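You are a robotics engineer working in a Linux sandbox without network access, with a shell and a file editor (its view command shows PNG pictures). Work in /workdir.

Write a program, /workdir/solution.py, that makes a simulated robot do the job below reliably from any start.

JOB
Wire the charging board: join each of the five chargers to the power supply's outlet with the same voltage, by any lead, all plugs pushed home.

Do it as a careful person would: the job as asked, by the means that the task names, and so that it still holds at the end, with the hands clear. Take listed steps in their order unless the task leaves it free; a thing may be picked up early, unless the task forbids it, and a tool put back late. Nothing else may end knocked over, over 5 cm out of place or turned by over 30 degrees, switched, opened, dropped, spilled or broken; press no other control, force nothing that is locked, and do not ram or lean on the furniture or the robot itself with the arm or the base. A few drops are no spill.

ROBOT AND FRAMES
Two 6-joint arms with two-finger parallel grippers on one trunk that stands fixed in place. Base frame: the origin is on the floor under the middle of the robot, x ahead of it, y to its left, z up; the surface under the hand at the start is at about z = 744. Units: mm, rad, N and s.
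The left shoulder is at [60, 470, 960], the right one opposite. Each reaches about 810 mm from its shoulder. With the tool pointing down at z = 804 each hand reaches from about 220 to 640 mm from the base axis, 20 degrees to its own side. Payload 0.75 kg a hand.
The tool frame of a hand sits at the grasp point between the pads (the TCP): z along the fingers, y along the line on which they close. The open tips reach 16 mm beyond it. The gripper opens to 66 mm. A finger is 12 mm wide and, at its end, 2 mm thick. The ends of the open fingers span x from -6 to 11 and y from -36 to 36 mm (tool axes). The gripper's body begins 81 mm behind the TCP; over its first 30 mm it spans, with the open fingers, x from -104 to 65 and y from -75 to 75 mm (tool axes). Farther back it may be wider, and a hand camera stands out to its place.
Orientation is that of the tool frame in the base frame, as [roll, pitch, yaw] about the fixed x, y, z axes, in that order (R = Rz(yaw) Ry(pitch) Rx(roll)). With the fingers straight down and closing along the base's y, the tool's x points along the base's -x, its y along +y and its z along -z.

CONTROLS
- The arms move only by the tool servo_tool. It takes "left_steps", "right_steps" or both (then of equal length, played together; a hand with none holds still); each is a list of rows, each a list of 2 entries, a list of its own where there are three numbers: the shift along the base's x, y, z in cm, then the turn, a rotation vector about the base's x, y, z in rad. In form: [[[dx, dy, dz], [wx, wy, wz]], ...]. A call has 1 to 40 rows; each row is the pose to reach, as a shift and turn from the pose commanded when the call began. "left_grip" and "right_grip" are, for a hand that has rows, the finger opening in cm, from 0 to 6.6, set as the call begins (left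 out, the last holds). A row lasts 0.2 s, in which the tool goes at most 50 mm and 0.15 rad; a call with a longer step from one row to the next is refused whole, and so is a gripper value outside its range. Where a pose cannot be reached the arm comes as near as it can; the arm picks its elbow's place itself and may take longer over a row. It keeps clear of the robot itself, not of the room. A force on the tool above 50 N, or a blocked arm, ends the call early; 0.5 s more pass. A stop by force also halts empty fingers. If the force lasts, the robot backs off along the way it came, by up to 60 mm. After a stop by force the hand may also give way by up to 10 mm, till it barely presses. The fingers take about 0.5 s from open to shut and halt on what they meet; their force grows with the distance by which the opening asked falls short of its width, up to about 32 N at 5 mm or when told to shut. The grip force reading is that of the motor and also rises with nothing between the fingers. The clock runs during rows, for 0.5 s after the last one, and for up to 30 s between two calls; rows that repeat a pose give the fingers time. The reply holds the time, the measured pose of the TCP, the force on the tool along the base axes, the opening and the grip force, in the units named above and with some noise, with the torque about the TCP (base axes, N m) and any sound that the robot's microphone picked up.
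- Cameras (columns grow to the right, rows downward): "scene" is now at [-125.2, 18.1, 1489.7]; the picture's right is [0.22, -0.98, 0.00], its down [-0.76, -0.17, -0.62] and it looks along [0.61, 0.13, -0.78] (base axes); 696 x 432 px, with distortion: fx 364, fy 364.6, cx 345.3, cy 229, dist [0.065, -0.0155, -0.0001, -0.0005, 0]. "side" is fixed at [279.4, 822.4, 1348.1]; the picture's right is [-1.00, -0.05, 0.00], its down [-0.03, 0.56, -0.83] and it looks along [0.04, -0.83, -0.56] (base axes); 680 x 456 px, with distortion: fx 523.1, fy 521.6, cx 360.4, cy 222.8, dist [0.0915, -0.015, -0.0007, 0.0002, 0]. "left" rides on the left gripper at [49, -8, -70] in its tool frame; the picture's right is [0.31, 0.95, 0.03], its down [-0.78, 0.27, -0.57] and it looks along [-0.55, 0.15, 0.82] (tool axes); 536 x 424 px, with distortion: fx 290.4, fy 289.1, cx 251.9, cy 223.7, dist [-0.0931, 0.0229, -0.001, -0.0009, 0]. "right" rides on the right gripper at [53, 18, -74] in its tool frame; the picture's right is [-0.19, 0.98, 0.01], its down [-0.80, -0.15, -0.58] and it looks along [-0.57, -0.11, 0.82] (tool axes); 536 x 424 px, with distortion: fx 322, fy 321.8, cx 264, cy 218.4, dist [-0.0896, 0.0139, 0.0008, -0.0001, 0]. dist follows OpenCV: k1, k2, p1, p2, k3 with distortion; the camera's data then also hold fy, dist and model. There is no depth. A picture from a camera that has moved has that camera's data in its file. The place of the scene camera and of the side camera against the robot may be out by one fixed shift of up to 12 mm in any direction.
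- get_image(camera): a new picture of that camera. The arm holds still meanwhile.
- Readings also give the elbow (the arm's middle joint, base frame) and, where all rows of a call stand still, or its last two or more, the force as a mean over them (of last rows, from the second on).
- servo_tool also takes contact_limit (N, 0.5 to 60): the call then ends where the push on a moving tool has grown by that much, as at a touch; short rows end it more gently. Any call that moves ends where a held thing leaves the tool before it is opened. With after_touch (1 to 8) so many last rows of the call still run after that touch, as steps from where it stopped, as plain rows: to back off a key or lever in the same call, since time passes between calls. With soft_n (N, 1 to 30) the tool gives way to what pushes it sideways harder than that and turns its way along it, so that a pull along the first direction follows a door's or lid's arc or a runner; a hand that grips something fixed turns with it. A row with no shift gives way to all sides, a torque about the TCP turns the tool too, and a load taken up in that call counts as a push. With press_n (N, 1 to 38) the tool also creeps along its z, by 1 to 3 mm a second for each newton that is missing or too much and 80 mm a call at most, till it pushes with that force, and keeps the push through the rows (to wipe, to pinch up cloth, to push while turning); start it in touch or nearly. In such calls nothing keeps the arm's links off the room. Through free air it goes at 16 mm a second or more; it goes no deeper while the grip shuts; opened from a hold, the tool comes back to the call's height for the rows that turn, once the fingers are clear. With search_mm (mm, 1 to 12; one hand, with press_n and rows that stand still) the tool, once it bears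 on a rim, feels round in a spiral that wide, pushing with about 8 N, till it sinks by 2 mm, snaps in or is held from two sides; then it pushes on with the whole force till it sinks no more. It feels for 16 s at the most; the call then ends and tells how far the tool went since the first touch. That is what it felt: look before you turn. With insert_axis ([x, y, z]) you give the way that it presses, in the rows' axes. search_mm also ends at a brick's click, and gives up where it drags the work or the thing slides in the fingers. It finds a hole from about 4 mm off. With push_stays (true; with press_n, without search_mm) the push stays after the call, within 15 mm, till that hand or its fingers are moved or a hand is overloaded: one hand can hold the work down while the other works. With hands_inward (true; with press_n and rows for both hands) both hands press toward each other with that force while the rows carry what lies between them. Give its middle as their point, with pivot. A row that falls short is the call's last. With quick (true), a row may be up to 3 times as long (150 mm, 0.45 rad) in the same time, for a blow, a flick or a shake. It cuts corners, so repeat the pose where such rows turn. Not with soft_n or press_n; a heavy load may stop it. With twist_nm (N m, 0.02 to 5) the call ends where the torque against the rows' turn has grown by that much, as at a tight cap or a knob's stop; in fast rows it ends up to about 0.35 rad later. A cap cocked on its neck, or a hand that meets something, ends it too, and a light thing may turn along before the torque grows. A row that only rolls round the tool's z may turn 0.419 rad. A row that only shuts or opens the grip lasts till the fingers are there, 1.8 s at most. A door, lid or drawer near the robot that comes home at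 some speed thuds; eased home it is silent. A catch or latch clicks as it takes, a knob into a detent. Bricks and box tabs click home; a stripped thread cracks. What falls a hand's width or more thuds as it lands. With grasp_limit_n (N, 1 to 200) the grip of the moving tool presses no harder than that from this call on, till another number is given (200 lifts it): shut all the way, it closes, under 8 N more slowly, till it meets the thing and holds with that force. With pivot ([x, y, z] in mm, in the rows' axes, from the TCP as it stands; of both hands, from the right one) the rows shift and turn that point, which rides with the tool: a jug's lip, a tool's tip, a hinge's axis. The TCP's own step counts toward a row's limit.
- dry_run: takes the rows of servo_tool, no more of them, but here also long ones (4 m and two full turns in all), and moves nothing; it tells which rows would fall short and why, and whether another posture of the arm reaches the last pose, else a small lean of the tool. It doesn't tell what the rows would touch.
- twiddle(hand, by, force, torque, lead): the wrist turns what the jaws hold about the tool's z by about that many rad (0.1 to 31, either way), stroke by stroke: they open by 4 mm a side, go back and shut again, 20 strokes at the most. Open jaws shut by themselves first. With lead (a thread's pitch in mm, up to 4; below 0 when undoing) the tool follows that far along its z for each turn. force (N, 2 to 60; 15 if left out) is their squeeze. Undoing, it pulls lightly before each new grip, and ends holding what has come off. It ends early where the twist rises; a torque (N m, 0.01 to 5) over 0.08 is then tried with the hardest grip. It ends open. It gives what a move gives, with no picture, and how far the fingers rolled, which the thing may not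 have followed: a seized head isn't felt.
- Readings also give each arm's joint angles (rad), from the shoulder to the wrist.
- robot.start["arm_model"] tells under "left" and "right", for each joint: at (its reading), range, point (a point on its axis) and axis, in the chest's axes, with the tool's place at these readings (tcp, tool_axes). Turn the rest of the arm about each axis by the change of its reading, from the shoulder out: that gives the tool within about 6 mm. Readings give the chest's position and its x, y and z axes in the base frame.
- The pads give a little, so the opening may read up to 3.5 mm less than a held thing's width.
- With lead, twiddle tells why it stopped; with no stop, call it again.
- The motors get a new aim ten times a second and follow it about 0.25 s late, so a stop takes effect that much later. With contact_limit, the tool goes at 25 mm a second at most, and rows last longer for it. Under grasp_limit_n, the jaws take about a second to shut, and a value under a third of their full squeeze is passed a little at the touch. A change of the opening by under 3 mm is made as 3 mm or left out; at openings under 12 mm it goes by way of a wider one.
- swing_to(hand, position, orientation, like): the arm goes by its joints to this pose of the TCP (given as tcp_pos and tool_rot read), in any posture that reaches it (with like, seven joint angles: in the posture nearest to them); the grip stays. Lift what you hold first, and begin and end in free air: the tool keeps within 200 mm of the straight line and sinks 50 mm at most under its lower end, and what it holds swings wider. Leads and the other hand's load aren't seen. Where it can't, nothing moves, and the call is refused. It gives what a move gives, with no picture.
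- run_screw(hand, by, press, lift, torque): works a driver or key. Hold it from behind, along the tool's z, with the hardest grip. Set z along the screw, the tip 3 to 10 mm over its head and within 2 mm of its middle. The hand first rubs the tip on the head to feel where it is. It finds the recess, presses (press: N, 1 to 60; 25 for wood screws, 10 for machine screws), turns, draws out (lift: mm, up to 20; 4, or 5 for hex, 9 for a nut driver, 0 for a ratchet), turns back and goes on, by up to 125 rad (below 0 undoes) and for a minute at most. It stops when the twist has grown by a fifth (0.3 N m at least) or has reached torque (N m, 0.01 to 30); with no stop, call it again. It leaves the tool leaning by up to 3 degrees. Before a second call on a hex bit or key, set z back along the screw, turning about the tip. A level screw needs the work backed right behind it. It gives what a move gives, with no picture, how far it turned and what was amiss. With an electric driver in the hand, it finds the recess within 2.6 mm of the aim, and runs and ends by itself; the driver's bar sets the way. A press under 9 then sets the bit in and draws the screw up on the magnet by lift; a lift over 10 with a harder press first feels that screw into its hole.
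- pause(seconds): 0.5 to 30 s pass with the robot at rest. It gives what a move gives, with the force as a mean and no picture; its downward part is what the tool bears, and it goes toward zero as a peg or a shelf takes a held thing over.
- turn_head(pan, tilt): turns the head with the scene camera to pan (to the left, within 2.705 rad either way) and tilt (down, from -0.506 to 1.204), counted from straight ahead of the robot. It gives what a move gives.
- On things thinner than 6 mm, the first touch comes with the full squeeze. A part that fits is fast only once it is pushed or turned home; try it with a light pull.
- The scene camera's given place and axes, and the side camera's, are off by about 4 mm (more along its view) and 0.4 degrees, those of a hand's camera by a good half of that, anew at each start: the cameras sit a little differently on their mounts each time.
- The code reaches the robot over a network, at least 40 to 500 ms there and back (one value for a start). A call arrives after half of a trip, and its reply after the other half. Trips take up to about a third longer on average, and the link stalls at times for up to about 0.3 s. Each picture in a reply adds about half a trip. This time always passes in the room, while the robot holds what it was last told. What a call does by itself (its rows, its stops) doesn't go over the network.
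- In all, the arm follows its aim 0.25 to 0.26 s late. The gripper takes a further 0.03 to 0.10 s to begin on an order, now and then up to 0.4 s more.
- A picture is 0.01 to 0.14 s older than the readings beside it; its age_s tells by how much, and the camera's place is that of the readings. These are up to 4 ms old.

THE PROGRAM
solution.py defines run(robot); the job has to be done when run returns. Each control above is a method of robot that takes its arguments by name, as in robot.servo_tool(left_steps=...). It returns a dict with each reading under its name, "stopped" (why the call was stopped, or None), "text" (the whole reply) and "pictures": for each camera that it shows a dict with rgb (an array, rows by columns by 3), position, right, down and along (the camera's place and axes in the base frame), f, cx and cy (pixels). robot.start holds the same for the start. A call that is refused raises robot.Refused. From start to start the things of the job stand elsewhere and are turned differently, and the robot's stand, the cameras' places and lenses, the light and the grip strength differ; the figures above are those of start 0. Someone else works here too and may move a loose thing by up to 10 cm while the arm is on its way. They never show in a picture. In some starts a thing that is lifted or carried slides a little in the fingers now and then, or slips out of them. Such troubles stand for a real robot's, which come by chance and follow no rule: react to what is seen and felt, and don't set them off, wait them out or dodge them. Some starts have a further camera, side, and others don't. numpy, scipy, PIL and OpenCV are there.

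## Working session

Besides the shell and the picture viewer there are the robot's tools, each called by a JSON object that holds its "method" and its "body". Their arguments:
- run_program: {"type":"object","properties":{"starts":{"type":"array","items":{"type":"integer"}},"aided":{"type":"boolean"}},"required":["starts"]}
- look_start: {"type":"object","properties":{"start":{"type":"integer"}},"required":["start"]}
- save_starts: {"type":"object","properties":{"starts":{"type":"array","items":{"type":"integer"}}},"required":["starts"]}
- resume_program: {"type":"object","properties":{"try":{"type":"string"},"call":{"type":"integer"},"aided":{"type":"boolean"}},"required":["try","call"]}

Start 0 reads:
clock: 0.0
left_tcp_pos: [360.2, 212.4, 1021.1]
left_tool_rot: [3.128, -0.016, 3.138]
left_ft_force: [-0.3, 0.2, -0.8]
left_torque: [0.03, -0.01, 0.01]
left_opening: 66.1
left_finger_force: 0.1
left_joint angles: [0.709, 0.141, 0.0, 1.522, 0.0, 1.499, 0.705]
left_elbow: [137.2, 404.0, 1248.9]
right_tcp_pos: [329.8, -124.8, 994.7]
right_tool_rot: [-3.124, -0.014, -3.138]
right_ft_force: [0.1, 1.8, -0.2]
right_torque: [0.01, 0.0, -0.02]
right_opening: 66.1
right_finger_force: 0.1
right_joint angles: [0.908, 0.297, 0.0, 1.391, 0.002, 1.475, 0.902]
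right_elbow: [148.9, -356.0, 1229.1]
chest position: [0.1, 0.1, 960.0]
chest axes: [[1.0, 0.0, 0.0], [0.0, 1.0, 0.0], [0.0, 0.0, 1.0]]
head pan, tilt: [0.218, 0.901]
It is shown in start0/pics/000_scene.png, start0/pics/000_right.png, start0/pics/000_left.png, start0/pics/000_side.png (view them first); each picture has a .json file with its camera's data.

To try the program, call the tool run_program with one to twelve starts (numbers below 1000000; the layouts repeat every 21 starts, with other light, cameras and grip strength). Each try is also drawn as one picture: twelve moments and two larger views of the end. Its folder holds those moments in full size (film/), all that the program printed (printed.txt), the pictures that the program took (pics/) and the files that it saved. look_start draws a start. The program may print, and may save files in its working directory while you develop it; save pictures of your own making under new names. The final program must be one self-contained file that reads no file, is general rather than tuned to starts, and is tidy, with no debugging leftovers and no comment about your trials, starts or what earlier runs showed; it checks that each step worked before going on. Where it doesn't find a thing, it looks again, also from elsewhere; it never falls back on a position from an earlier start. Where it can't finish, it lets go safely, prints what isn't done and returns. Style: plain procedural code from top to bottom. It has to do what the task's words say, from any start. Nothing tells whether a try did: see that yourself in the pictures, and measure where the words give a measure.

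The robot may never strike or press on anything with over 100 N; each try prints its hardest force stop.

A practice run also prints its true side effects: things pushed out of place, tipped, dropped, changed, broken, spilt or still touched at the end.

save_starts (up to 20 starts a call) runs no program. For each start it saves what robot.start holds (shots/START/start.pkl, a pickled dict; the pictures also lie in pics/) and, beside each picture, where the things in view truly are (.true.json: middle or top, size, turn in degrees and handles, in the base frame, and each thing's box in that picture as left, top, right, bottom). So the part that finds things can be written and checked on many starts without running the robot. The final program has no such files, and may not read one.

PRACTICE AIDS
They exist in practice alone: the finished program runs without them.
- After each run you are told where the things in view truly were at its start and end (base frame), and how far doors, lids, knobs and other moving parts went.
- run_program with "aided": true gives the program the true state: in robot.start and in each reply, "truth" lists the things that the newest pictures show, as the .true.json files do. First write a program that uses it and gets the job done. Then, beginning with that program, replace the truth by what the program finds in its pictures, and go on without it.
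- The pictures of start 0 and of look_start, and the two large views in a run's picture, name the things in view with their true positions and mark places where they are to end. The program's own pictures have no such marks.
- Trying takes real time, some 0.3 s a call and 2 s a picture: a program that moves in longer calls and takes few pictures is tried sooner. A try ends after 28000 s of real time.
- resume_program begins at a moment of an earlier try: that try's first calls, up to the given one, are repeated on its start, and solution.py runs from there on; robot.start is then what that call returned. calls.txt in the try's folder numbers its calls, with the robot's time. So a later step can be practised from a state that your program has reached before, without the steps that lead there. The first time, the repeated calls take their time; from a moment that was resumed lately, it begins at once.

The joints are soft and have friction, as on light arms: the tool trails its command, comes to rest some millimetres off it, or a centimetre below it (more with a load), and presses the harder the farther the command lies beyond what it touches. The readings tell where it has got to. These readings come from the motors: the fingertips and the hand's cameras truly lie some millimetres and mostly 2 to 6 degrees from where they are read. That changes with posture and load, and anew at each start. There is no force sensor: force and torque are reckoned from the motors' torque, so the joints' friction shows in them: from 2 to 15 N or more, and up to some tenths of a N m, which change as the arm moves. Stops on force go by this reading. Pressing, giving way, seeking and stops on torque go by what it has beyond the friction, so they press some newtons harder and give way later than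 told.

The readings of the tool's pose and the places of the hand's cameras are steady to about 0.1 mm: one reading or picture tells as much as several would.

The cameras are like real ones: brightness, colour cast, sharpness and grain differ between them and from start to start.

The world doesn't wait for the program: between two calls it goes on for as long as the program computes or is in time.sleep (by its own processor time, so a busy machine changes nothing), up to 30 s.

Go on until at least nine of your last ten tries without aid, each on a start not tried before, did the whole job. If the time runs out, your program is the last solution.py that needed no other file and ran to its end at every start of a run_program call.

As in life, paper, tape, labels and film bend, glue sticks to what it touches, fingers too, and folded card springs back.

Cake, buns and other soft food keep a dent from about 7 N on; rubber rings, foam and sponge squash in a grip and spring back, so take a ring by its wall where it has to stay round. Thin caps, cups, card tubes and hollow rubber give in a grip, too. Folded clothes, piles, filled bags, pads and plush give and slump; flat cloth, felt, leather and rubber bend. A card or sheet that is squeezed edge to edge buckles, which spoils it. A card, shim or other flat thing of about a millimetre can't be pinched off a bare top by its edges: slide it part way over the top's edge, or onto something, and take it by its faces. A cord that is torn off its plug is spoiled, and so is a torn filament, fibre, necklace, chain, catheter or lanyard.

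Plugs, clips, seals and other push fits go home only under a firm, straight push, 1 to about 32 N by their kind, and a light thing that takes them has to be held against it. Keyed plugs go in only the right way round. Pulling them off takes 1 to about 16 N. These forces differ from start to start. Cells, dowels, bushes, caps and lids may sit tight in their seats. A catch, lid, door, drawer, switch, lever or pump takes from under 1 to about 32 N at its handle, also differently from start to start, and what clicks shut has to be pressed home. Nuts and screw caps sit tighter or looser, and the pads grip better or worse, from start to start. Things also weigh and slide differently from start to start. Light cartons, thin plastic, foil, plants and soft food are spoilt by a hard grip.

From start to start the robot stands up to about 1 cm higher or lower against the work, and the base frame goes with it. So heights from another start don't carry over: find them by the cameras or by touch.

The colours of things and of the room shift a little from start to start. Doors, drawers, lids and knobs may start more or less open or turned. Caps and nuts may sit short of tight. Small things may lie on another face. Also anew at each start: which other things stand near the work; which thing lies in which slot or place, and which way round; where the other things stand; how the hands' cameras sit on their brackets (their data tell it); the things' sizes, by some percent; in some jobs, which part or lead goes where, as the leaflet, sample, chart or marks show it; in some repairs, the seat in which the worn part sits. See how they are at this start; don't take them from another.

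```bash
cd /workdir; ls -laR . | head -50; cat start0/pics/*.json; nproc; free -g
```

```text
.:
total 16
drwxr-xr-x  4 agent agent 4096 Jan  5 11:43 .
drwxr-xr-x 22 root  root  4096 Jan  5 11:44 ..
drwxr-xr-x  2 agent agent 4096 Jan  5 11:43 pics
drwxr-xr-x  3 agent agent 4096 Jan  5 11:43 start0

./pics:
total 8
drwxr-xr-x 2 agent agent 4096 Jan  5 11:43 .
drwxr-xr-x 4 agent agent 4096 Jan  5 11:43 ..

./start0:
total 12
drwxr-xr-x 3 agent agent 4096 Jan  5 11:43 .
drwxr-xr-x 4 agent agent 4096 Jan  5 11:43 ..
drwxr-xr-x 2 agent agent 4096 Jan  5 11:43 pics

./start0/pics:
total 1520
drwxr-xr-x 2 agent agent   4096 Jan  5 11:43 .
drwxr-xr-x 3 agent agent   4096 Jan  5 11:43 ..
-rw-r--r-- 1 agent agent    275 Jan  1  1970 000_left.json
-rw-r--r-- 1 agent agent 330923 Jan  1  1970 000_left.png
-rw-r--r-- 1 agent agent    277 Jan  1  1970 000_right.json
-rw-r--r-- 1 agent agent 308185 Jan  1  1970 000_right.png
-rw-r--r-- 1 agent agent    274 Jan  1  1970 000_scene.json
-rw-r--r-- 1 agent agent 408832 Jan  1  1970 000_scene.png
-rw-r--r-- 1 agent agent    274 Jan  1  1970 000_side.json
-rw-r--r-- 1 agent agent 478092 Jan  1  1970 000_side.png
{"position": [311.8, 203.7, 1091.6], "right": [-0.3081, 0.9512, -0.0138], "down": [0.7886, 0.2635, 0.5557], "along": [0.5323, 0.1603, -0.8313], "f": 290.4, "cx": 251.9, "cy": 223.7, "fy": 289.1, "dist": [-0.0931, 0.0229, -0.001, -0.0009, 0], "model": "radial", "age_s": 0.04}{"position": [278.8, -106.9, 1069.0], "right": [0.1834, 0.9826, -0.0277], "down": [0.8125, -0.1356, 0.5669], "along": [0.5533, -0.1265, -0.8233], "f": 322.0, "cx": 264.0, "cy": 218.4, "fy": 321.8, "dist": [-0.0896, 0.0139, 0.0008, -0.0001, 0], "model": "radial", "age_s": 0.03}{"position": [-125.2, 18.1, 1489.7], "right": [0.2163, -0.9763, 0.0], "down": [-0.7647,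 -0.1694, -0.6218], "along": [0.607, 0.1345, -0.7832], "f": 364.0, "cx": 345.3, "cy": 229.0, "fy": 364.6, "dist": [0.065, -0.0155, -0.0001, -0.0005, 0], "model": "radial", "age_s": 0.025}{"position": [279.4, 822.4, 1348.1], "right": [-0.9986, -0.0533, 0.0], "down": [-0.0299, 0.5602, -0.8278], "along": [0.0441, -0.8266, -0.561], "f": 523.1, "cx": 360.4, "cy": 222.8, "fy": 521.6, "dist": [0.0915, -0.015, -0.0007, 0.0002, 0], "model": "radial", "age_s": 0.114}2
               total        used        free      shared  buff/cache   available
Mem:               3           0           3           0           0           3
Swap:              0           0           0
```

View /workdir/start0/pics/000_scene.png

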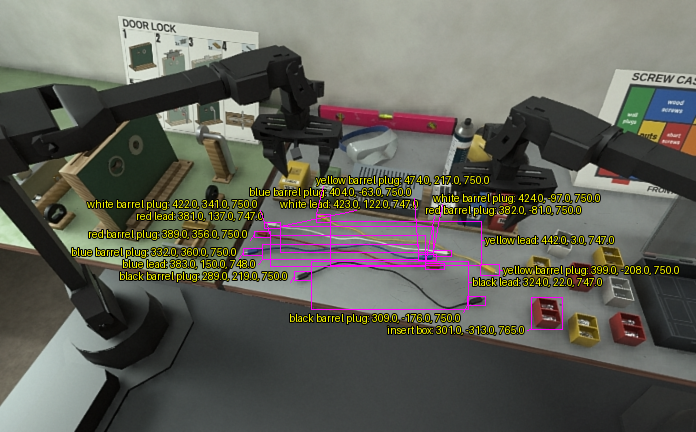

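View /workdir/start0/pics/000_right.png

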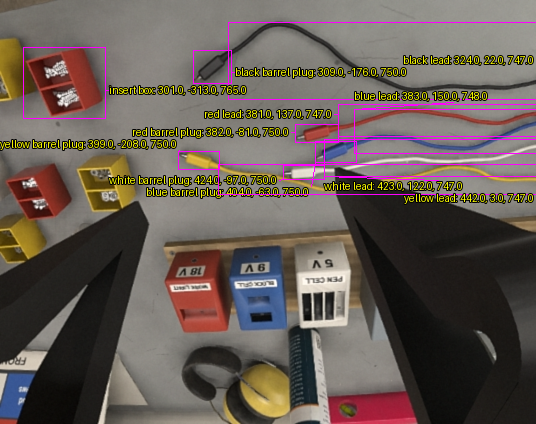

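View /workdir/start0/pics/000_left.png

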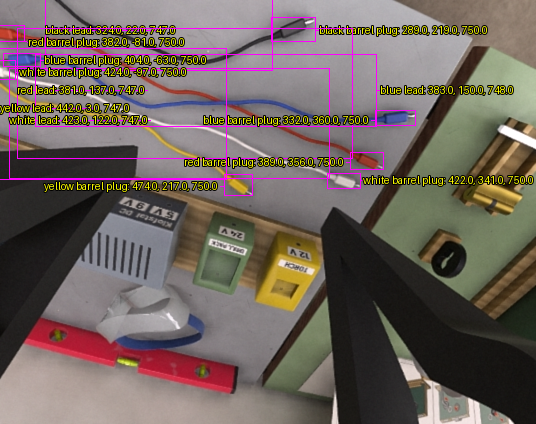

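View /workdir/start0/pics/000_side.png

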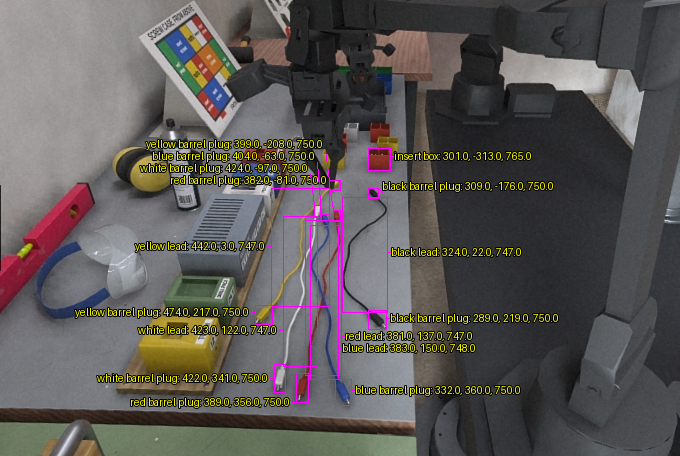

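{"method": "save_starts", "body": {"starts": [0,1,2,3,4,5,6,7,8,9,10,11,12,13,14,15,16,17,18,19]}}

```text
shots/0: start.pkl, pics/000_scene.true.json, pics/000_right.true.json, pics/000_left.true.json, pics/000_side.true.json
shots/1: start.pkl, pics/000_scene.true.json, pics/000_right.true.json, pics/000_left.true.json, pics/000_side.true.json
shots/2: start.pkl, pics/000_scene.true.json, pics/000_right.true.json, pics/000_left.true.json, pics/000_side.true.json
shots/3: start.pkl, pics/000_scene.true.json, pics/000_right.true.json, pics/000_left.true.json, pics/000_side.true.json
shots/4: start.pkl, pics/000_scene.true.json, pics/000_right.true.json, pics/000_left.true.json, pics/000_side.true.json
shots/5: start.pkl, pics/000_scene.true.json, pics/000_right.true.json, pics/000_left.true.json, pics/000_side.true.json
shots/6: start.pkl, pics/000_scene.true.json, pics/000_right.true.json, pics/000_left.true.json, pics/000_side.true.json
shots/7: start.pkl, pics/000_scene.true.json, pics/000_right.true.json, pics/000_left.true.json, pics/000_side.true.json
shots/8: start.pkl, pics/000_scene.true.json, pics/000_right.true.json, pics/000_left.true.json, pics/000_side.true.json
shots/9: start.pkl, pics/000_scene.true.json, pics/000_right.true.json, pics/000_left.true.json, pics/000_side.true.json
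shots/10: start.pkl, pics/000_scene.true.json, pics/000_right.true.json, pics/000_left.true.json, pics/000_side.true.json
shots/11: start.pkl, pics/000_scene.true.json, pics/000_right.true.json, pics/000_left.true.json, pics/000_side.true.json
shots/12: start.pkl, pics/000_scene.true.json, pics/000_right.true.json, pics/000_left.true.json, pics/000_side.true.json
shots/13: start.pkl, pics/000_scene.true.json, pics/000_right.true.json, pics/000_left.true.json, pics/000_side.true.json
shots/14: start.pkl, pics/000_scene.true.json, pics/000_right.true.json, pics/000_left.true.json, pics/000_side.true.json
shots/15: start.pkl, pics/000_scene.true.json, pics/000_right.true.json, pics/000_left.true.json, pics/000_side.true.json
shots/16: start.pkl, pics/000_scene.true.json, pics/000_right.true.json, pics/000_left.true.json, pics/000_side.true.json
shots/17: start.pkl, pics/000_scene.true.json, pics/000_right.true.json, pics/000_left.true.json, pics/000_side.true.json
shots/18: start.pkl, pics/000_scene.true.json, pics/000_right.true.json, pics/000_left.true.json, pics/000_side.true.json
shots/19: start.pkl, pics/000_scene.true.json, pics/000_right.true.json, pics/000_left.true.json, pics/000_side.true.json
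```

```bash
cd /workdir; ls -R shots/0 shots/1; for c in scene right left side; do cat shots/0/pics/000_$c.true.json; echo; done; python3 -c "
import pickle
d=pickle.load(open('shots/0/start.pkl','rb'))
for k,v in d.items():
    if k!='pictures': print(k,':',v)
print({k:list(v.keys()) for k,v in d['pictures'].items()})
"; python3 -c "import cv2,scipy,numpy,sys;print(cv2.__version__,scipy.__version__,numpy.__version__,sys.version)"; pip list 2>/dev/null; which gcc g++ cc; fc-list | head
```

```text
shots/0:
pics
start.pkl

shots/0/pics:
000_left.json
000_left.png
000_left.true.json
000_right.json
000_right.png
000_right.true.json
000_scene.json
000_scene.png
000_scene.true.json
000_side.json
000_side.png
000_side.true.json

shots/1:
pics
start.pkl

shots/1/pics:
000_left.json
000_left.png
000_left.true.json
000_right.json
000_right.png
000_right.true.json
000_scene.json
000_scene.png
000_scene.true.json
000_side.json
000_side.png
000_side.true.json
{"time_s": 0.0, "things": [{"name": "black lead", "centre": [324.0, 22.0, 747.0], "corners": [[299.0, -159.0, 750.0], [299.0, -159.0, 750.0], [302.0, 203.0, 750.0], [302.0, 203.0, 750.0]], "top_z": 750.0, "box": [311, 261, 468, 309]}, {"name": "black barrel plug", "centre": [289.0, 219.0, 750.0], "size": [11.0, 11.0, 44.0], "yaw": -37.0, "tilt": 90, "foot_top_z": [744.0, 756.0], "box": [294, 271, 311, 280]}, {"name": "black barrel plug", "centre": [309.0, -176.0, 750.0], "size": [11.0, 11.0, 44.0], "yaw": -121.0, "tilt": 90, "foot_top_z": [744.0, 756.0], "box": [467, 296, 485, 305]}, {"name": "red lead", "centre": [381.0, 137.0, 747.0], "corners": [[379.0, -61.0, 750.0], [379.0, -61.0, 750.0], [388.0, 336.0, 750.0], [388.0, 336.0, 750.0]], "top_z": 750.0, "box": [270, 235, 425, 266]}, {"name": "red barrel plug", "centre": [389.0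, 356.0, 750.0], "size": [11.0, 11.0, 44.0], "yaw": -7.0, "tilt": 90, "foot_top_z": [744.0, 756.0], "box": [254, 231, 270, 237]}, {"name": "red barrel plug", "centre": [382.0, -81.0, 750.0], "size": [11.0, 11.0, 44.0], "yaw": 26.0, "tilt": 90, "foot_top_z": [744.0, 756.0], "box": [425, 263, 444, 269]}, {"name": "white lead", "centre": [423.0, 122.0, 747.0], "corners": [[422.0, 321.0, 750.0], [424.0, -77.0, 750.0], [424.0, -77.0, 750.0], [422.0, 321.0, 750.0]], "top_z": 750.0, "box": [280, 226, 433, 252]}, {"name": "white barrel plug", "centre": [422.0, 341.0, 750.0], "size": [11.0, 11.0, 44.0], "yaw": -166.0, "tilt": 90, "foot_top_z": [744.0, 756.0], "box": [264, 222, 280, 228]}, {"name": "white barrel plug", "centre": [424.0, -97.0, 750.0], "size": [11.0, 11.0, 44.0], "yaw": 25.0, "tilt": 90, "foot_top_z": [744.0, 756.0], "box": [433, 250, 451, 256]}, {"name": "blue lead", "centre": [383.0, 150.0, 748.0], "corners": [[341.0, 342.0, 750.0], [397.0, -44.0, 750.0], [397.0, -44.0, 750.0], [341.0, 342.0, 750.0]], "top_z": 750.0, "box": [262, 244, 418, 259]}, {"name": "blue barrel plug", "centre": [332.0, 360.0, 750.0], "size": [11.0, 11.0, 44.0], "yaw": -117.0, "tilt": 90, "foot_top_z": [744.0, 756.0], "box": [243, 248, 262, 255]}, {"name": "blue barrel plug", "centre": [404.0, -63.0, 750.0], "size": [11.0, 11.0, 44.0], "yaw": -76.0, "tilt": 89, "foot_top_z": [744.0, 756.0], "box": [418, 254, 436, 260]}, {"name": "yellow lead", "centre": [442.0, 3.0, 747.0], "corners": [[408.0, -190.0, 750.0], [408.0, -190.0, 750.0], [467.0, 198.0, 750.0], [467.0, 198.0, 750.0]], "top_z": 750.0, "box": [330, 221, 481, 265]}, {"name": "yellow barrel plug", "centre": [474.0, 217.0, 750.0], "size": [11.0, 11.0, 44.0], "yaw": -151.0, "tilt": 90, "foot_top_z": [744.0, 756.0], "box": [316, 214, 330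, 222]}, {"name": "yellow barrel plug", "centre": [399.0, -208.0, 750.0], "size": [11.0, 11.0, 44.0], "yaw": -27.0, "tilt": 90, "foot_top_z": [744.0, 756.0], "box": [480, 264, 499, 275]}, {"name": "insert box", "centre": [301.0, -313.0, 765.0], "size": [37.0, 51.0, 40.0], "yaw": -87.0, "tilt": 0, "foot_top_z": [744.0, 785.0], "box": [531, 297, 562, 329]}]}
{"time_s": 0.0, "things": [{"name": "black lead", "centre": [324.0, 22.0, 747.0], "corners": [[299.0, -159.0, 750.0], [299.0, -159.0, 750.0], [302.0, 203.0, 750.0], [302.0, 203.0, 750.0]], "top_z": 750.0, "box": [228, 22, 550, 99]}, {"name": "black barrel plug", "centre": [289.0, 219.0, 750.0], "size": [11.0, 11.0, 44.0], "yaw": -37.0, "tilt": 90, "foot_top_z": [744.0, 756.0]}, {"name": "black barrel plug", "centre": [309.0, -176.0, 750.0], "size": [11.0, 11.0, 44.0], "yaw": -121.0, "tilt": 90, "foot_top_z": [744.0, 756.0], "box": [193, 50, 231, 83]}, {"name": "red lead", "centre": [381.0, 137.0, 747.0], "corners": [[379.0, -61.0, 750.0], [379.0, -61.0, 750.0], [388.0, 336.0, 750.0], [388.0, 336.0, 750.0]], "top_z": 750.0, "box": [338, 104, 552, 136]}, {"name": "red barrel plug", "centre": [389.0, 356.0, 750.0], "size": [11.0, 11.0, 44.0], "yaw": -7.0, "tilt": 90, "foot_top_z": [744.0, 756.0]}, {"name": "red barrel plug", "centre": [382.0, -81.0, 750.0], "size": [11.0, 11.0, 44.0], "yaw": 26.0, "tilt": 90, "foot_top_z": [744.0, 756.0], "box": [295, 124, 338, 142]}, {"name": "white lead", "centre": [423.0, 122.0, 747.0], "corners": [[422.0, 321.0, 750.0], [424.0, -77.0, 750.0], [424.0, -77.0, 750.0], [422.0, 321.0, 750.0]], "top_z": 750.0, "box": [324, 139, 553, 176]}, {"name": "white barrel plug", "centre": [422.0, 341.0, 750.0], "size": [11.0, 11.0, 44.0], "yaw": -166.0, "tilt": 90, "foot_top_z": [744.0, 756.0]}, {"name":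 "white barrel plug", "centre": [424.0, -97.0, 750.0], "size": [11.0, 11.0, 44.0], "yaw": 25.0, "tilt": 90, "foot_top_z": [744.0, 756.0], "box": [283, 165, 324, 179]}, {"name": "blue lead", "centre": [383.0, 150.0, 748.0], "corners": [[341.0, 342.0, 750.0], [397.0, -44.0, 750.0], [397.0, -44.0, 750.0], [341.0, 342.0, 750.0]], "top_z": 750.0, "box": [354, 109, 552, 153]}, {"name": "blue barrel plug", "centre": [332.0, 360.0, 750.0], "size": [11.0, 11.0, 44.0], "yaw": -117.0, "tilt": 90, "foot_top_z": [744.0, 756.0]}, {"name": "blue barrel plug", "centre": [404.0, -63.0, 750.0], "size": [11.0, 11.0, 44.0], "yaw": -76.0, "tilt": 89, "foot_top_z": [744.0, 756.0], "box": [315, 141, 356, 162]}, {"name": "yellow lead", "centre": [442.0, 3.0, 747.0], "corners": [[408.0, -190.0, 750.0], [408.0, -190.0, 750.0], [467.0, 198.0, 750.0], [467.0, 198.0, 750.0]], "top_z": 750.0, "box": [218, 164, 553, 194]}, {"name": "yellow barrel plug", "centre": [474.0, 217.0, 750.0], "size": [11.0, 11.0, 44.0], "yaw": -151.0, "tilt": 90, "foot_top_z": [744.0, 756.0]}, {"name": "yellow barrel plug", "centre": [399.0, -208.0, 750.0], "size": [11.0, 11.0, 44.0], "yaw": -27.0, "tilt": 90, "foot_top_z": [744.0, 756.0], "box": [178, 151, 219, 169]}, {"name": "insert box", "centre": [301.0, -313.0, 765.0], "size": [37.0, 51.0, 40.0], "yaw": -87.0, "tilt": 0, "foot_top_z": [744.0, 785.0], "box": [23, 47, 105, 118]}]}
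{"time_s": 0.0, "things": [{"name": "black lead", "centre": [324.0, 22.0, 747.0], "corners": [[299.0, -159.0, 750.0], [299.0, -159.0, 750.0], [302.0, 203.0, 750.0], [302.0, 203.0, 750.0]], "top_z": 750.0, "box": [45, -11, 272, 70]}, {"name": "black barrel plug", "centre": [289.0, 219.0, 750.0], "size": [11.0, 11.0, 44.0], "yaw": -37.0, "tilt": 90, "foot_top_z": [744.0, 756.0], "box": [271, 17, 315, 41]}, {"name": "black barrel plug", "centre": [309.0, -176.0, 750.0], "size": [11.0, 11.0, 44.0], "yaw": -121.0, "tilt": 90, "foot_top_z": [744.0, 756.0]}, {"name": "red lead", "centre": [381.0, 137.0, 747.0], "corners": [[379.0, -61.0, 750.0], [379.0, -61.0, 750.0], [388.0, 336.0, 750.0], [388.0, 336.0, 750.0]], "top_z": 750.0, "box": [17, 28, 352, 158]}, {"name": "red barrel plug", "centre": [389.0, 356.0, 750.0], "size": [11.0, 11.0, 44.0], "yaw": -7.0, "tilt": 90, "foot_top_z": [744.0, 756.0], "box": [350, 152, 383, 169]}, {"name": "red barrel plug", "centre": [382.0, -81.0, 750.0], "size": [11.0, 11.0, 44.0], "yaw": 26.0, "tilt": 90, "foot_top_z": [744.0, 756.0], "box": [-17, 25, 24, 41]}, {"name": "white lead", "centre": [423.0, 122.0, 747.0], "corners": [[422.0, 321.0, 750.0], [424.0, -77.0, 750.0], [424.0, -77.0, 750.0], [422.0, 321.0, 750.0]], "top_z": 750.0, "box": [9, 68, 329, 178]}, {"name": "white barrel plug", "centre": [422.0, 341.0, 750.0], "size": [11.0, 11.0, 44.0], "yaw": -166.0, "tilt": 90, "foot_top_z": [744.0, 756.0], "box": [327, 173, 360, 188]}, {"name": "white barrel plug", "centre": [424.0, -97.0, 750.0], "size": [11.0, 11.0, 44.0], "yaw": 25.0, "tilt": 90, "foot_top_z": [744.0, 756.0], "box": [-25, 60, 15, 79]}, {"name": "blue lead", "centre": [383.0, 150.0, 748.0], "corners": [[341.0, 342.0, 750.0], [397.0, -44.0, 750.0], [397.0, -44.0, 750.0], [341.0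, 342.0, 750.0]], "top_z": 750.0, "box": [35, 54, 376, 126]}, {"name": "blue barrel plug", "centre": [332.0, 360.0, 750.0], "size": [11.0, 11.0, 44.0], "yaw": -117.0, "tilt": 90, "foot_top_z": [744.0, 756.0], "box": [375, 110, 415, 125]}, {"name": "blue barrel plug", "centre": [404.0, -63.0, 750.0], "size": [11.0, 11.0, 44.0], "yaw": -76.0, "tilt": 89, "foot_top_z": [744.0, 756.0], "box": [3, 53, 40, 66]}, {"name": "yellow lead", "centre": [442.0, 3.0, 747.0], "corners": [[408.0, -190.0, 750.0], [408.0, -190.0, 750.0], [467.0, 198.0, 750.0], [467.0, 198.0, 750.0]], "top_z": 750.0, "box": [-42, 48, 226, 179]}, {"name": "yellow barrel plug", "centre": [474.0, 217.0, 750.0], "size": [11.0, 11.0, 44.0], "yaw": -151.0, "tilt": 90, "foot_top_z": [744.0, 756.0], "box": [224, 174, 252, 195]}, {"name": "yellow barrel plug", "centre": [399.0, -208.0, 750.0], "size": [11.0, 11.0, 44.0], "yaw": -27.0, "tilt": 90, "foot_top_z": [744.0, 756.0]}, {"name": "insert box", "centre": [301.0, -313.0, 765.0], "size": [37.0, 51.0, 40.0], "yaw": -87.0, "tilt": 0, "foot_top_z": [744.0, 785.0]}]}
{"time_s": 0.0, "things": [{"name": "black lead", "centre": [324.0, 22.0, 747.0], "corners": [[299.0, -159.0, 750.0], [299.0, -159.0, 750.0], [302.0, 203.0, 750.0], [302.0, 203.0, 750.0]], "top_z": 750.0, "box": [342, 197, 387, 312]}, {"name": "black barrel plug", "centre": [289.0, 219.0, 750.0], "size": [11.0, 11.0, 44.0], "yaw": -37.0, "tilt": 90, "foot_top_z": [744.0, 756.0], "box": [368, 310, 386, 329]}, {"name": "black barrel plug", "centre": [309.0, -176.0, 750.0], "size": [11.0, 11.0, 44.0], "yaw": -121.0, "tilt": 90, "foot_top_z": [744.0, 756.0], "box": [368, 188, 378, 198]}, {"name": "red lead", "centre": [381.0, 137.0, 747.0], "corners": [[379.0, -61.0, 750.0], [379.0, -61.0, 750.0], [388.0, 336.0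, 750.0], [388.0, 336.0, 750.0]], "top_z": 750.0, "box": [305, 220, 341, 375]}, {"name": "red barrel plug", "centre": [389.0, 356.0, 750.0], "size": [11.0, 11.0, 44.0], "yaw": -7.0, "tilt": 90, "foot_top_z": [744.0, 756.0], "box": [296, 373, 308, 402]}, {"name": "red barrel plug", "centre": [382.0, -81.0, 750.0], "size": [11.0, 11.0, 44.0], "yaw": 26.0, "tilt": 90, "foot_top_z": [744.0, 756.0], "box": [333, 210, 340, 221]}, {"name": "white lead", "centre": [423.0, 122.0, 747.0], "corners": [[422.0, 321.0, 750.0], [424.0, -77.0, 750.0], [424.0, -77.0, 750.0], [422.0, 321.0, 750.0]], "top_z": 750.0, "box": [283, 216, 317, 366]}, {"name": "white barrel plug", "centre": [422.0, 341.0, 750.0], "size": [11.0, 11.0, 44.0], "yaw": -166.0, "tilt": 90, "foot_top_z": [744.0, 756.0], "box": [274, 364, 285, 392]}, {"name": "white barrel plug", "centre": [424.0, -97.0, 750.0], "size": [11.0, 11.0, 44.0], "yaw": 25.0, "tilt": 90, "foot_top_z": [744.0, 756.0], "box": [314, 205, 320, 217]}, {"name": "blue lead", "centre": [383.0, 150.0, 748.0], "corners": [[341.0, 342.0, 750.0], [397.0, -44.0, 750.0], [397.0, -44.0, 750.0], [341.0, 342.0, 750.0]], "top_z": 750.0, "box": [310, 225, 338, 379]}, {"name": "blue barrel plug", "centre": [332.0, 360.0, 750.0], "size": [11.0, 11.0, 44.0], "yaw": -117.0, "tilt": 90, "foot_top_z": [744.0, 756.0], "box": [335, 379, 351, 405]}, {"name": "blue barrel plug", "centre": [404.0, -63.0, 750.0], "size": [11.0, 11.0, 44.0], "yaw": -76.0, "tilt": 89, "foot_top_z": [744.0, 756.0], "box": [321, 214, 329, 225]}, {"name": "yellow lead", "centre": [442.0, 3.0, 747.0], "corners": [[408.0, -190.0, 750.0], [408.0, -190.0, 750.0], [467.0, 198.0, 750.0], [467.0, 198.0, 750.0]], "top_z": 750.0, "box": [271, 188, 329, 306]}, {"name": "yellow barrel plug", "centre": [474.0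, 217.0, 750.0], "size": [11.0, 11.0, 44.0], "yaw": -151.0, "tilt": 90, "foot_top_z": [744.0, 756.0], "box": [255, 305, 272, 324]}, {"name": "yellow barrel plug", "centre": [399.0, -208.0, 750.0], "size": [11.0, 11.0, 44.0], "yaw": -27.0, "tilt": 90, "foot_top_z": [744.0, 756.0], "box": [329, 180, 340, 190]}, {"name": "insert box", "centre": [301.0, -313.0, 765.0], "size": [37.0, 51.0, 40.0], "yaw": -87.0, "tilt": 0, "foot_top_z": [744.0, 785.0], "box": [368, 148, 390, 170]}]}
stopped : None
text : clock: 0.0
left_tcp_pos: [360.2, 212.4, 1021.1]
left_tool_rot: [3.128, -0.016, 3.138]
left_ft_force: [-0.3, 0.2, -0.8]
left_torque: [0.03, -0.01, 0.01]
left_opening: 66.1
left_finger_force: 0.1
left_joint angles: [0.709, 0.141, 0.0, 1.522, 0.0, 1.499, 0.705]
left_elbow: [137.2, 404.0, 1248.9]
right_tcp_pos: [329.8, -124.8, 994.7]
right_tool_rot: [-3.124, -0.014, -3.138]
right_ft_force: [0.1, 1.8, -0.2]
right_torque: [0.01, 0.0, -0.02]
right_opening: 66.1
right_finger_force: 0.1
right_joint angles: [0.908, 0.297, 0.0, 1.391, 0.002, 1.475, 0.902]
right_elbow: [148.9, -356.0, 1229.1]
chest position: [0.1, 0.1, 960.0]
chest axes: [[1.0, 0.0, 0.0], [0.0, 1.0, 0.0], [0.0, 0.0, 1.0]]
head pan, tilt: [0.218, 0.901]
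clock : 0.0
left_tcp_pos : [360.2, 212.4, 1021.1]
left_tool_rot : [3.128, -0.016, 3.138]
left_ft_force : [-0.3, 0.2, -0.8]
left_torque : [0.03, -0.01, 0.01]
left_opening : 66.1
left_finger_force : 0.1
left_joint angles : [0.709, 0.141, 0.0, 1.522, 0.0, 1.499, 0.705]
left_elbow : [137.2, 404.0, 1248.9]
right_tcp_pos : [329.8, -124.8, 994.7]
right_tool_rot : [-3.124, -0.014, -3.138]
right_ft_force : [0.1, 1.8, -0.2]
right_torque : [0.01, 0.0, -0.02]
right_opening : 66.1
right_finger_force : 0.1
right_joint angles : [0.908, 0.297, 0.0, 1.391, 0.002, 1.475, 0.902]
right_elbow : [148.9, -356.0, 1229.1]
chest position : [0.1, 0.1, 960.0]
chest axes : [[1.0, 0.0, 0.0], [0.0, 1.0, 0.0], [0.0, 0.0, 1.0]]
head pan, tilt : [0.218, 0.901]
arm_model : {'left': {'at': [0.7093, 0.14137, 0.0, 1.52245, -0.00017, 1.49994, 0.70564], 'range': [[-3.05433, 3.05433], [-1.81514, 1.22173], [0.0, 0.0], [0.03491, 3.10669], [-3.05433, 3.05433], [-1.8326, 2.19911], [-3.05433, 3.05433]], 'point': [[60.0, 470.0, -48.0], [60.0, 470.0, 0.0], [60.0, 470.0, 0.0], [136.8, 404.1, 288.6], [287.9, 274.4, 270.1], [363.5, 209.5, 260.8], [361.7, 211.1, 156.1]], 'axis': [[0.0, 0.0, -1.0], [0.6513, 0.7588, 0.0], [0.0, 0.0, 0.0], [0.6513, 0.7588, 0.0], [-0.7556, 0.6485, 0.0927], [0.6513, 0.7588, 0.0001], [0.0167, -0.0145, 0.9998]], 'slides': [False, False, False, False, False, False, False], 'tcp': [360.2, 212.4, 61.1], 'tool_axes': [[-0.9999, 0.0028, 0.0159], [0.003, 0.9999, 0.0144], [-0.0159, 0.0145, -0.9998]]}, 'right': {'at': [0.90687, 0.29688, 0.0, 1.39138, 0.00087, 1.4755, 0.90181], 'range': [[-3.05433, 3.05433], [-1.81514, 1.22173], [0.0, 0.0], [0.03491, 3.10669], [-3.05433, 3.05433], [-1.8326, 2.19911], [-3.05433, 3.05433]], 'point': [[60.0, -470.0, -48.1], [60.0, -470.0, 0.0], [60.0, -470.0, 0.0], [149.2,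 -356.0, 269.5], [271.6, -199.6, 246.0], [332.8, -121.4, 234.3], [331.3, -123.2, 129.6]], 'axis': [[0.0, 0.0, 1.0], [-0.7875, 0.6163, 0.0], [0.0, 0.0, 0.0], [-0.7875, 0.6163, 0.0], [0.612, 0.7821, -0.1172], [-0.7875, 0.6163, 0.0009], [-0.0144, -0.0169, -0.9998]], 'slides': [False, False, False, False, False, False, False], 'tcp': [330.0, -124.8, 34.6], 'tool_axes': [[-0.9999, -0.0041, 0.0137], [-0.0043, 0.9999, -0.0168], [-0.0136, -0.0169, -0.9998]]}}
{'scene': ['position', 'right', 'down', 'along', 'f', 'cx', 'cy', 'fy', 'dist', 'model', 'age_s', 'rgb'], 'right': ['position', 'right', 'down', 'along', 'f', 'cx', 'cy', 'fy', 'dist', 'model', 'age_s', 'rgb'], 'left': ['position', 'right', 'down', 'along', 'f', 'cx', 'cy', 'fy', 'dist', 'model', 'age_s', 'rgb'], 'side': ['position', 'right', 'down', 'along', 'f', 'cx', 'cy', 'fy', 'dist', 'model', 'age_s', 'rgb']}
4.12.0 1.16.1 2.3.5 3.13.15 (main, Aug  5 2026, 12:25:43) [GCC 15.3.0]which: no gcc in (/usr/local/sbin:/usr/local/bin:/usr/sbin:/usr/bin:/sbin:/bin)
which: no g++ in (/usr/local/sbin:/usr/local/bin:/usr/sbin:/usr/bin:/sbin:/bin)
which: no cc in (/usr/local/sbin:/usr/local/bin:/usr/sbin:/usr/bin:/sbin:/bin)
bash: fc-list: command not found
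```

{"method": "save_starts", "body": {"starts": [20,21,22,23,24,25,26,27,28,29,30,31,32,33,34,35,36,37,38,39]}}

```text
shots/20: start.pkl, pics/000_scene.true.json, pics/000_right.true.json, pics/000_left.true.json, pics/000_side.true.json
shots/21: start.pkl, pics/000_scene.true.json, pics/000_right.true.json, pics/000_left.true.json, pics/000_side.true.json
shots/22: start.pkl, pics/000_scene.true.json, pics/000_right.true.json, pics/000_left.true.json, pics/000_side.true.json
shots/23: start.pkl, pics/000_scene.true.json, pics/000_right.true.json, pics/000_left.true.json, pics/000_side.true.json
shots/24: start.pkl, pics/000_scene.true.json, pics/000_right.true.json, pics/000_left.true.json, pics/000_side.true.json
shots/25: start.pkl, pics/000_scene.true.json, pics/000_right.true.json, pics/000_left.true.json, pics/000_side.true.json
shots/26: start.pkl, pics/000_scene.true.json, pics/000_right.true.json, pics/000_left.true.json, pics/000_side.true.json
shots/27: start.pkl, pics/000_scene.true.json, pics/000_right.true.json, pics/000_left.true.json, pics/000_side.true.json
shots/28: start.pkl, pics/000_scene.true.json, pics/000_right.true.json, pics/000_left.true.json, pics/000_side.true.json
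shots/29: start.pkl, pics/000_scene.true.json, pics/000_right.true.json, pics/000_left.true.json, pics/000_side.true.json
shots/30: start.pkl, pics/000_scene.true.json, pics/000_right.true.json, pics/000_left.true.json, pics/000_side.true.json
shots/31: start.pkl, pics/000_scene.true.json, pics/000_right.true.json, pics/000_left.true.json, pics/000_side.true.json
shots/32: start.pkl, pics/000_scene.true.json, pics/000_right.true.json, pics/000_left.true.json, pics/000_side.true.json
shots/33: start.pkl, pics/000_scene.true.json, pics/000_right.true.json, pics/000_left.true.json, pics/000_side.true.json
shots/34: start.pkl, pics/000_scene.true.json, pics/000_right.true.json, pics/000_left.true.json, pics/000_side.true.json
shots/35: start.pkl, pics/000_scene.true.json, pics/000_right.true.json, pics/000_left.true.json, pics/000_side.true.json
shots/36: start.pkl, pics/000_scene.true.json, pics/000_right.true.json, pics/000_left.true.json, pics/000_side.true.json
shots/37: start.pkl, pics/000_scene.true.json, pics/000_right.true.json, pics/000_left.true.json, pics/000_side.true.json
shots/38: start.pkl, pics/000_scene.true.json, pics/000_right.true.json, pics/000_left.true.json, pics/000_side.true.json
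shots/39: start.pkl, pics/000_scene.true.json, pics/000_right.true.json, pics/000_left.true.json, pics/000_side.true.json
```

```bash
cd /workdir; mkdir -p v; cat > mont.py <<'E'
import cv2, numpy as np, sys
def mont(ims, cols, out, labels=None):
    h=max(i.shape[0] for i in ims); w=max(i.shape[1] for i in ims)
    rows=(len(ims)+cols-1)//cols
    M=np.zeros((rows*h,cols*w,3),np.uint8)
    for k,i in enumerate(ims):
        if i.ndim==2: i=cv2.cvtColor(i,cv2.COLOR_GRAY2BGR)
        i=i.copy()
        if labels: cv2.putText(i,str(labels[k]),(4,14),0,0.5,(0,255,255),1)
        M[k//cols*h:k//cols*h+i.shape[0],k%cols*w:k%cols*w+i.shape[1]]=i
    cv2.imwrite(out,M)
if __name__=='__main__':
    cols=int(sys.argv[1]); s=float(sys.argv[2]); fs=sys.argv[3:]
    mont([cv2.resize(cv2.imread(f),None,fx=s,fy=s,interpolation=cv2.INTER_AREA if s<1 else cv2.INTER_CUBIC) for f in fs],cols,'v/m.png',[f.split('/')[-1][:-4] for f in fs])
E
python3 -c "
from mont import *
mont([cv2.imread(f'shots/{i}/pics/000_scene.png')[60:360,150:620] for i in range(12)],3,'v/a.png',list(range(12)))
mont([cv2.resize(cv2.imread(f'shots/0/pics/000_{c}.png')[::-1,::-1],None,fx=1.7,fy=1.7,interpolation=cv2.INTER_CUBIC) for c in ['left','right']],2,'v/b.png')
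"
```

```text
(no output)
```

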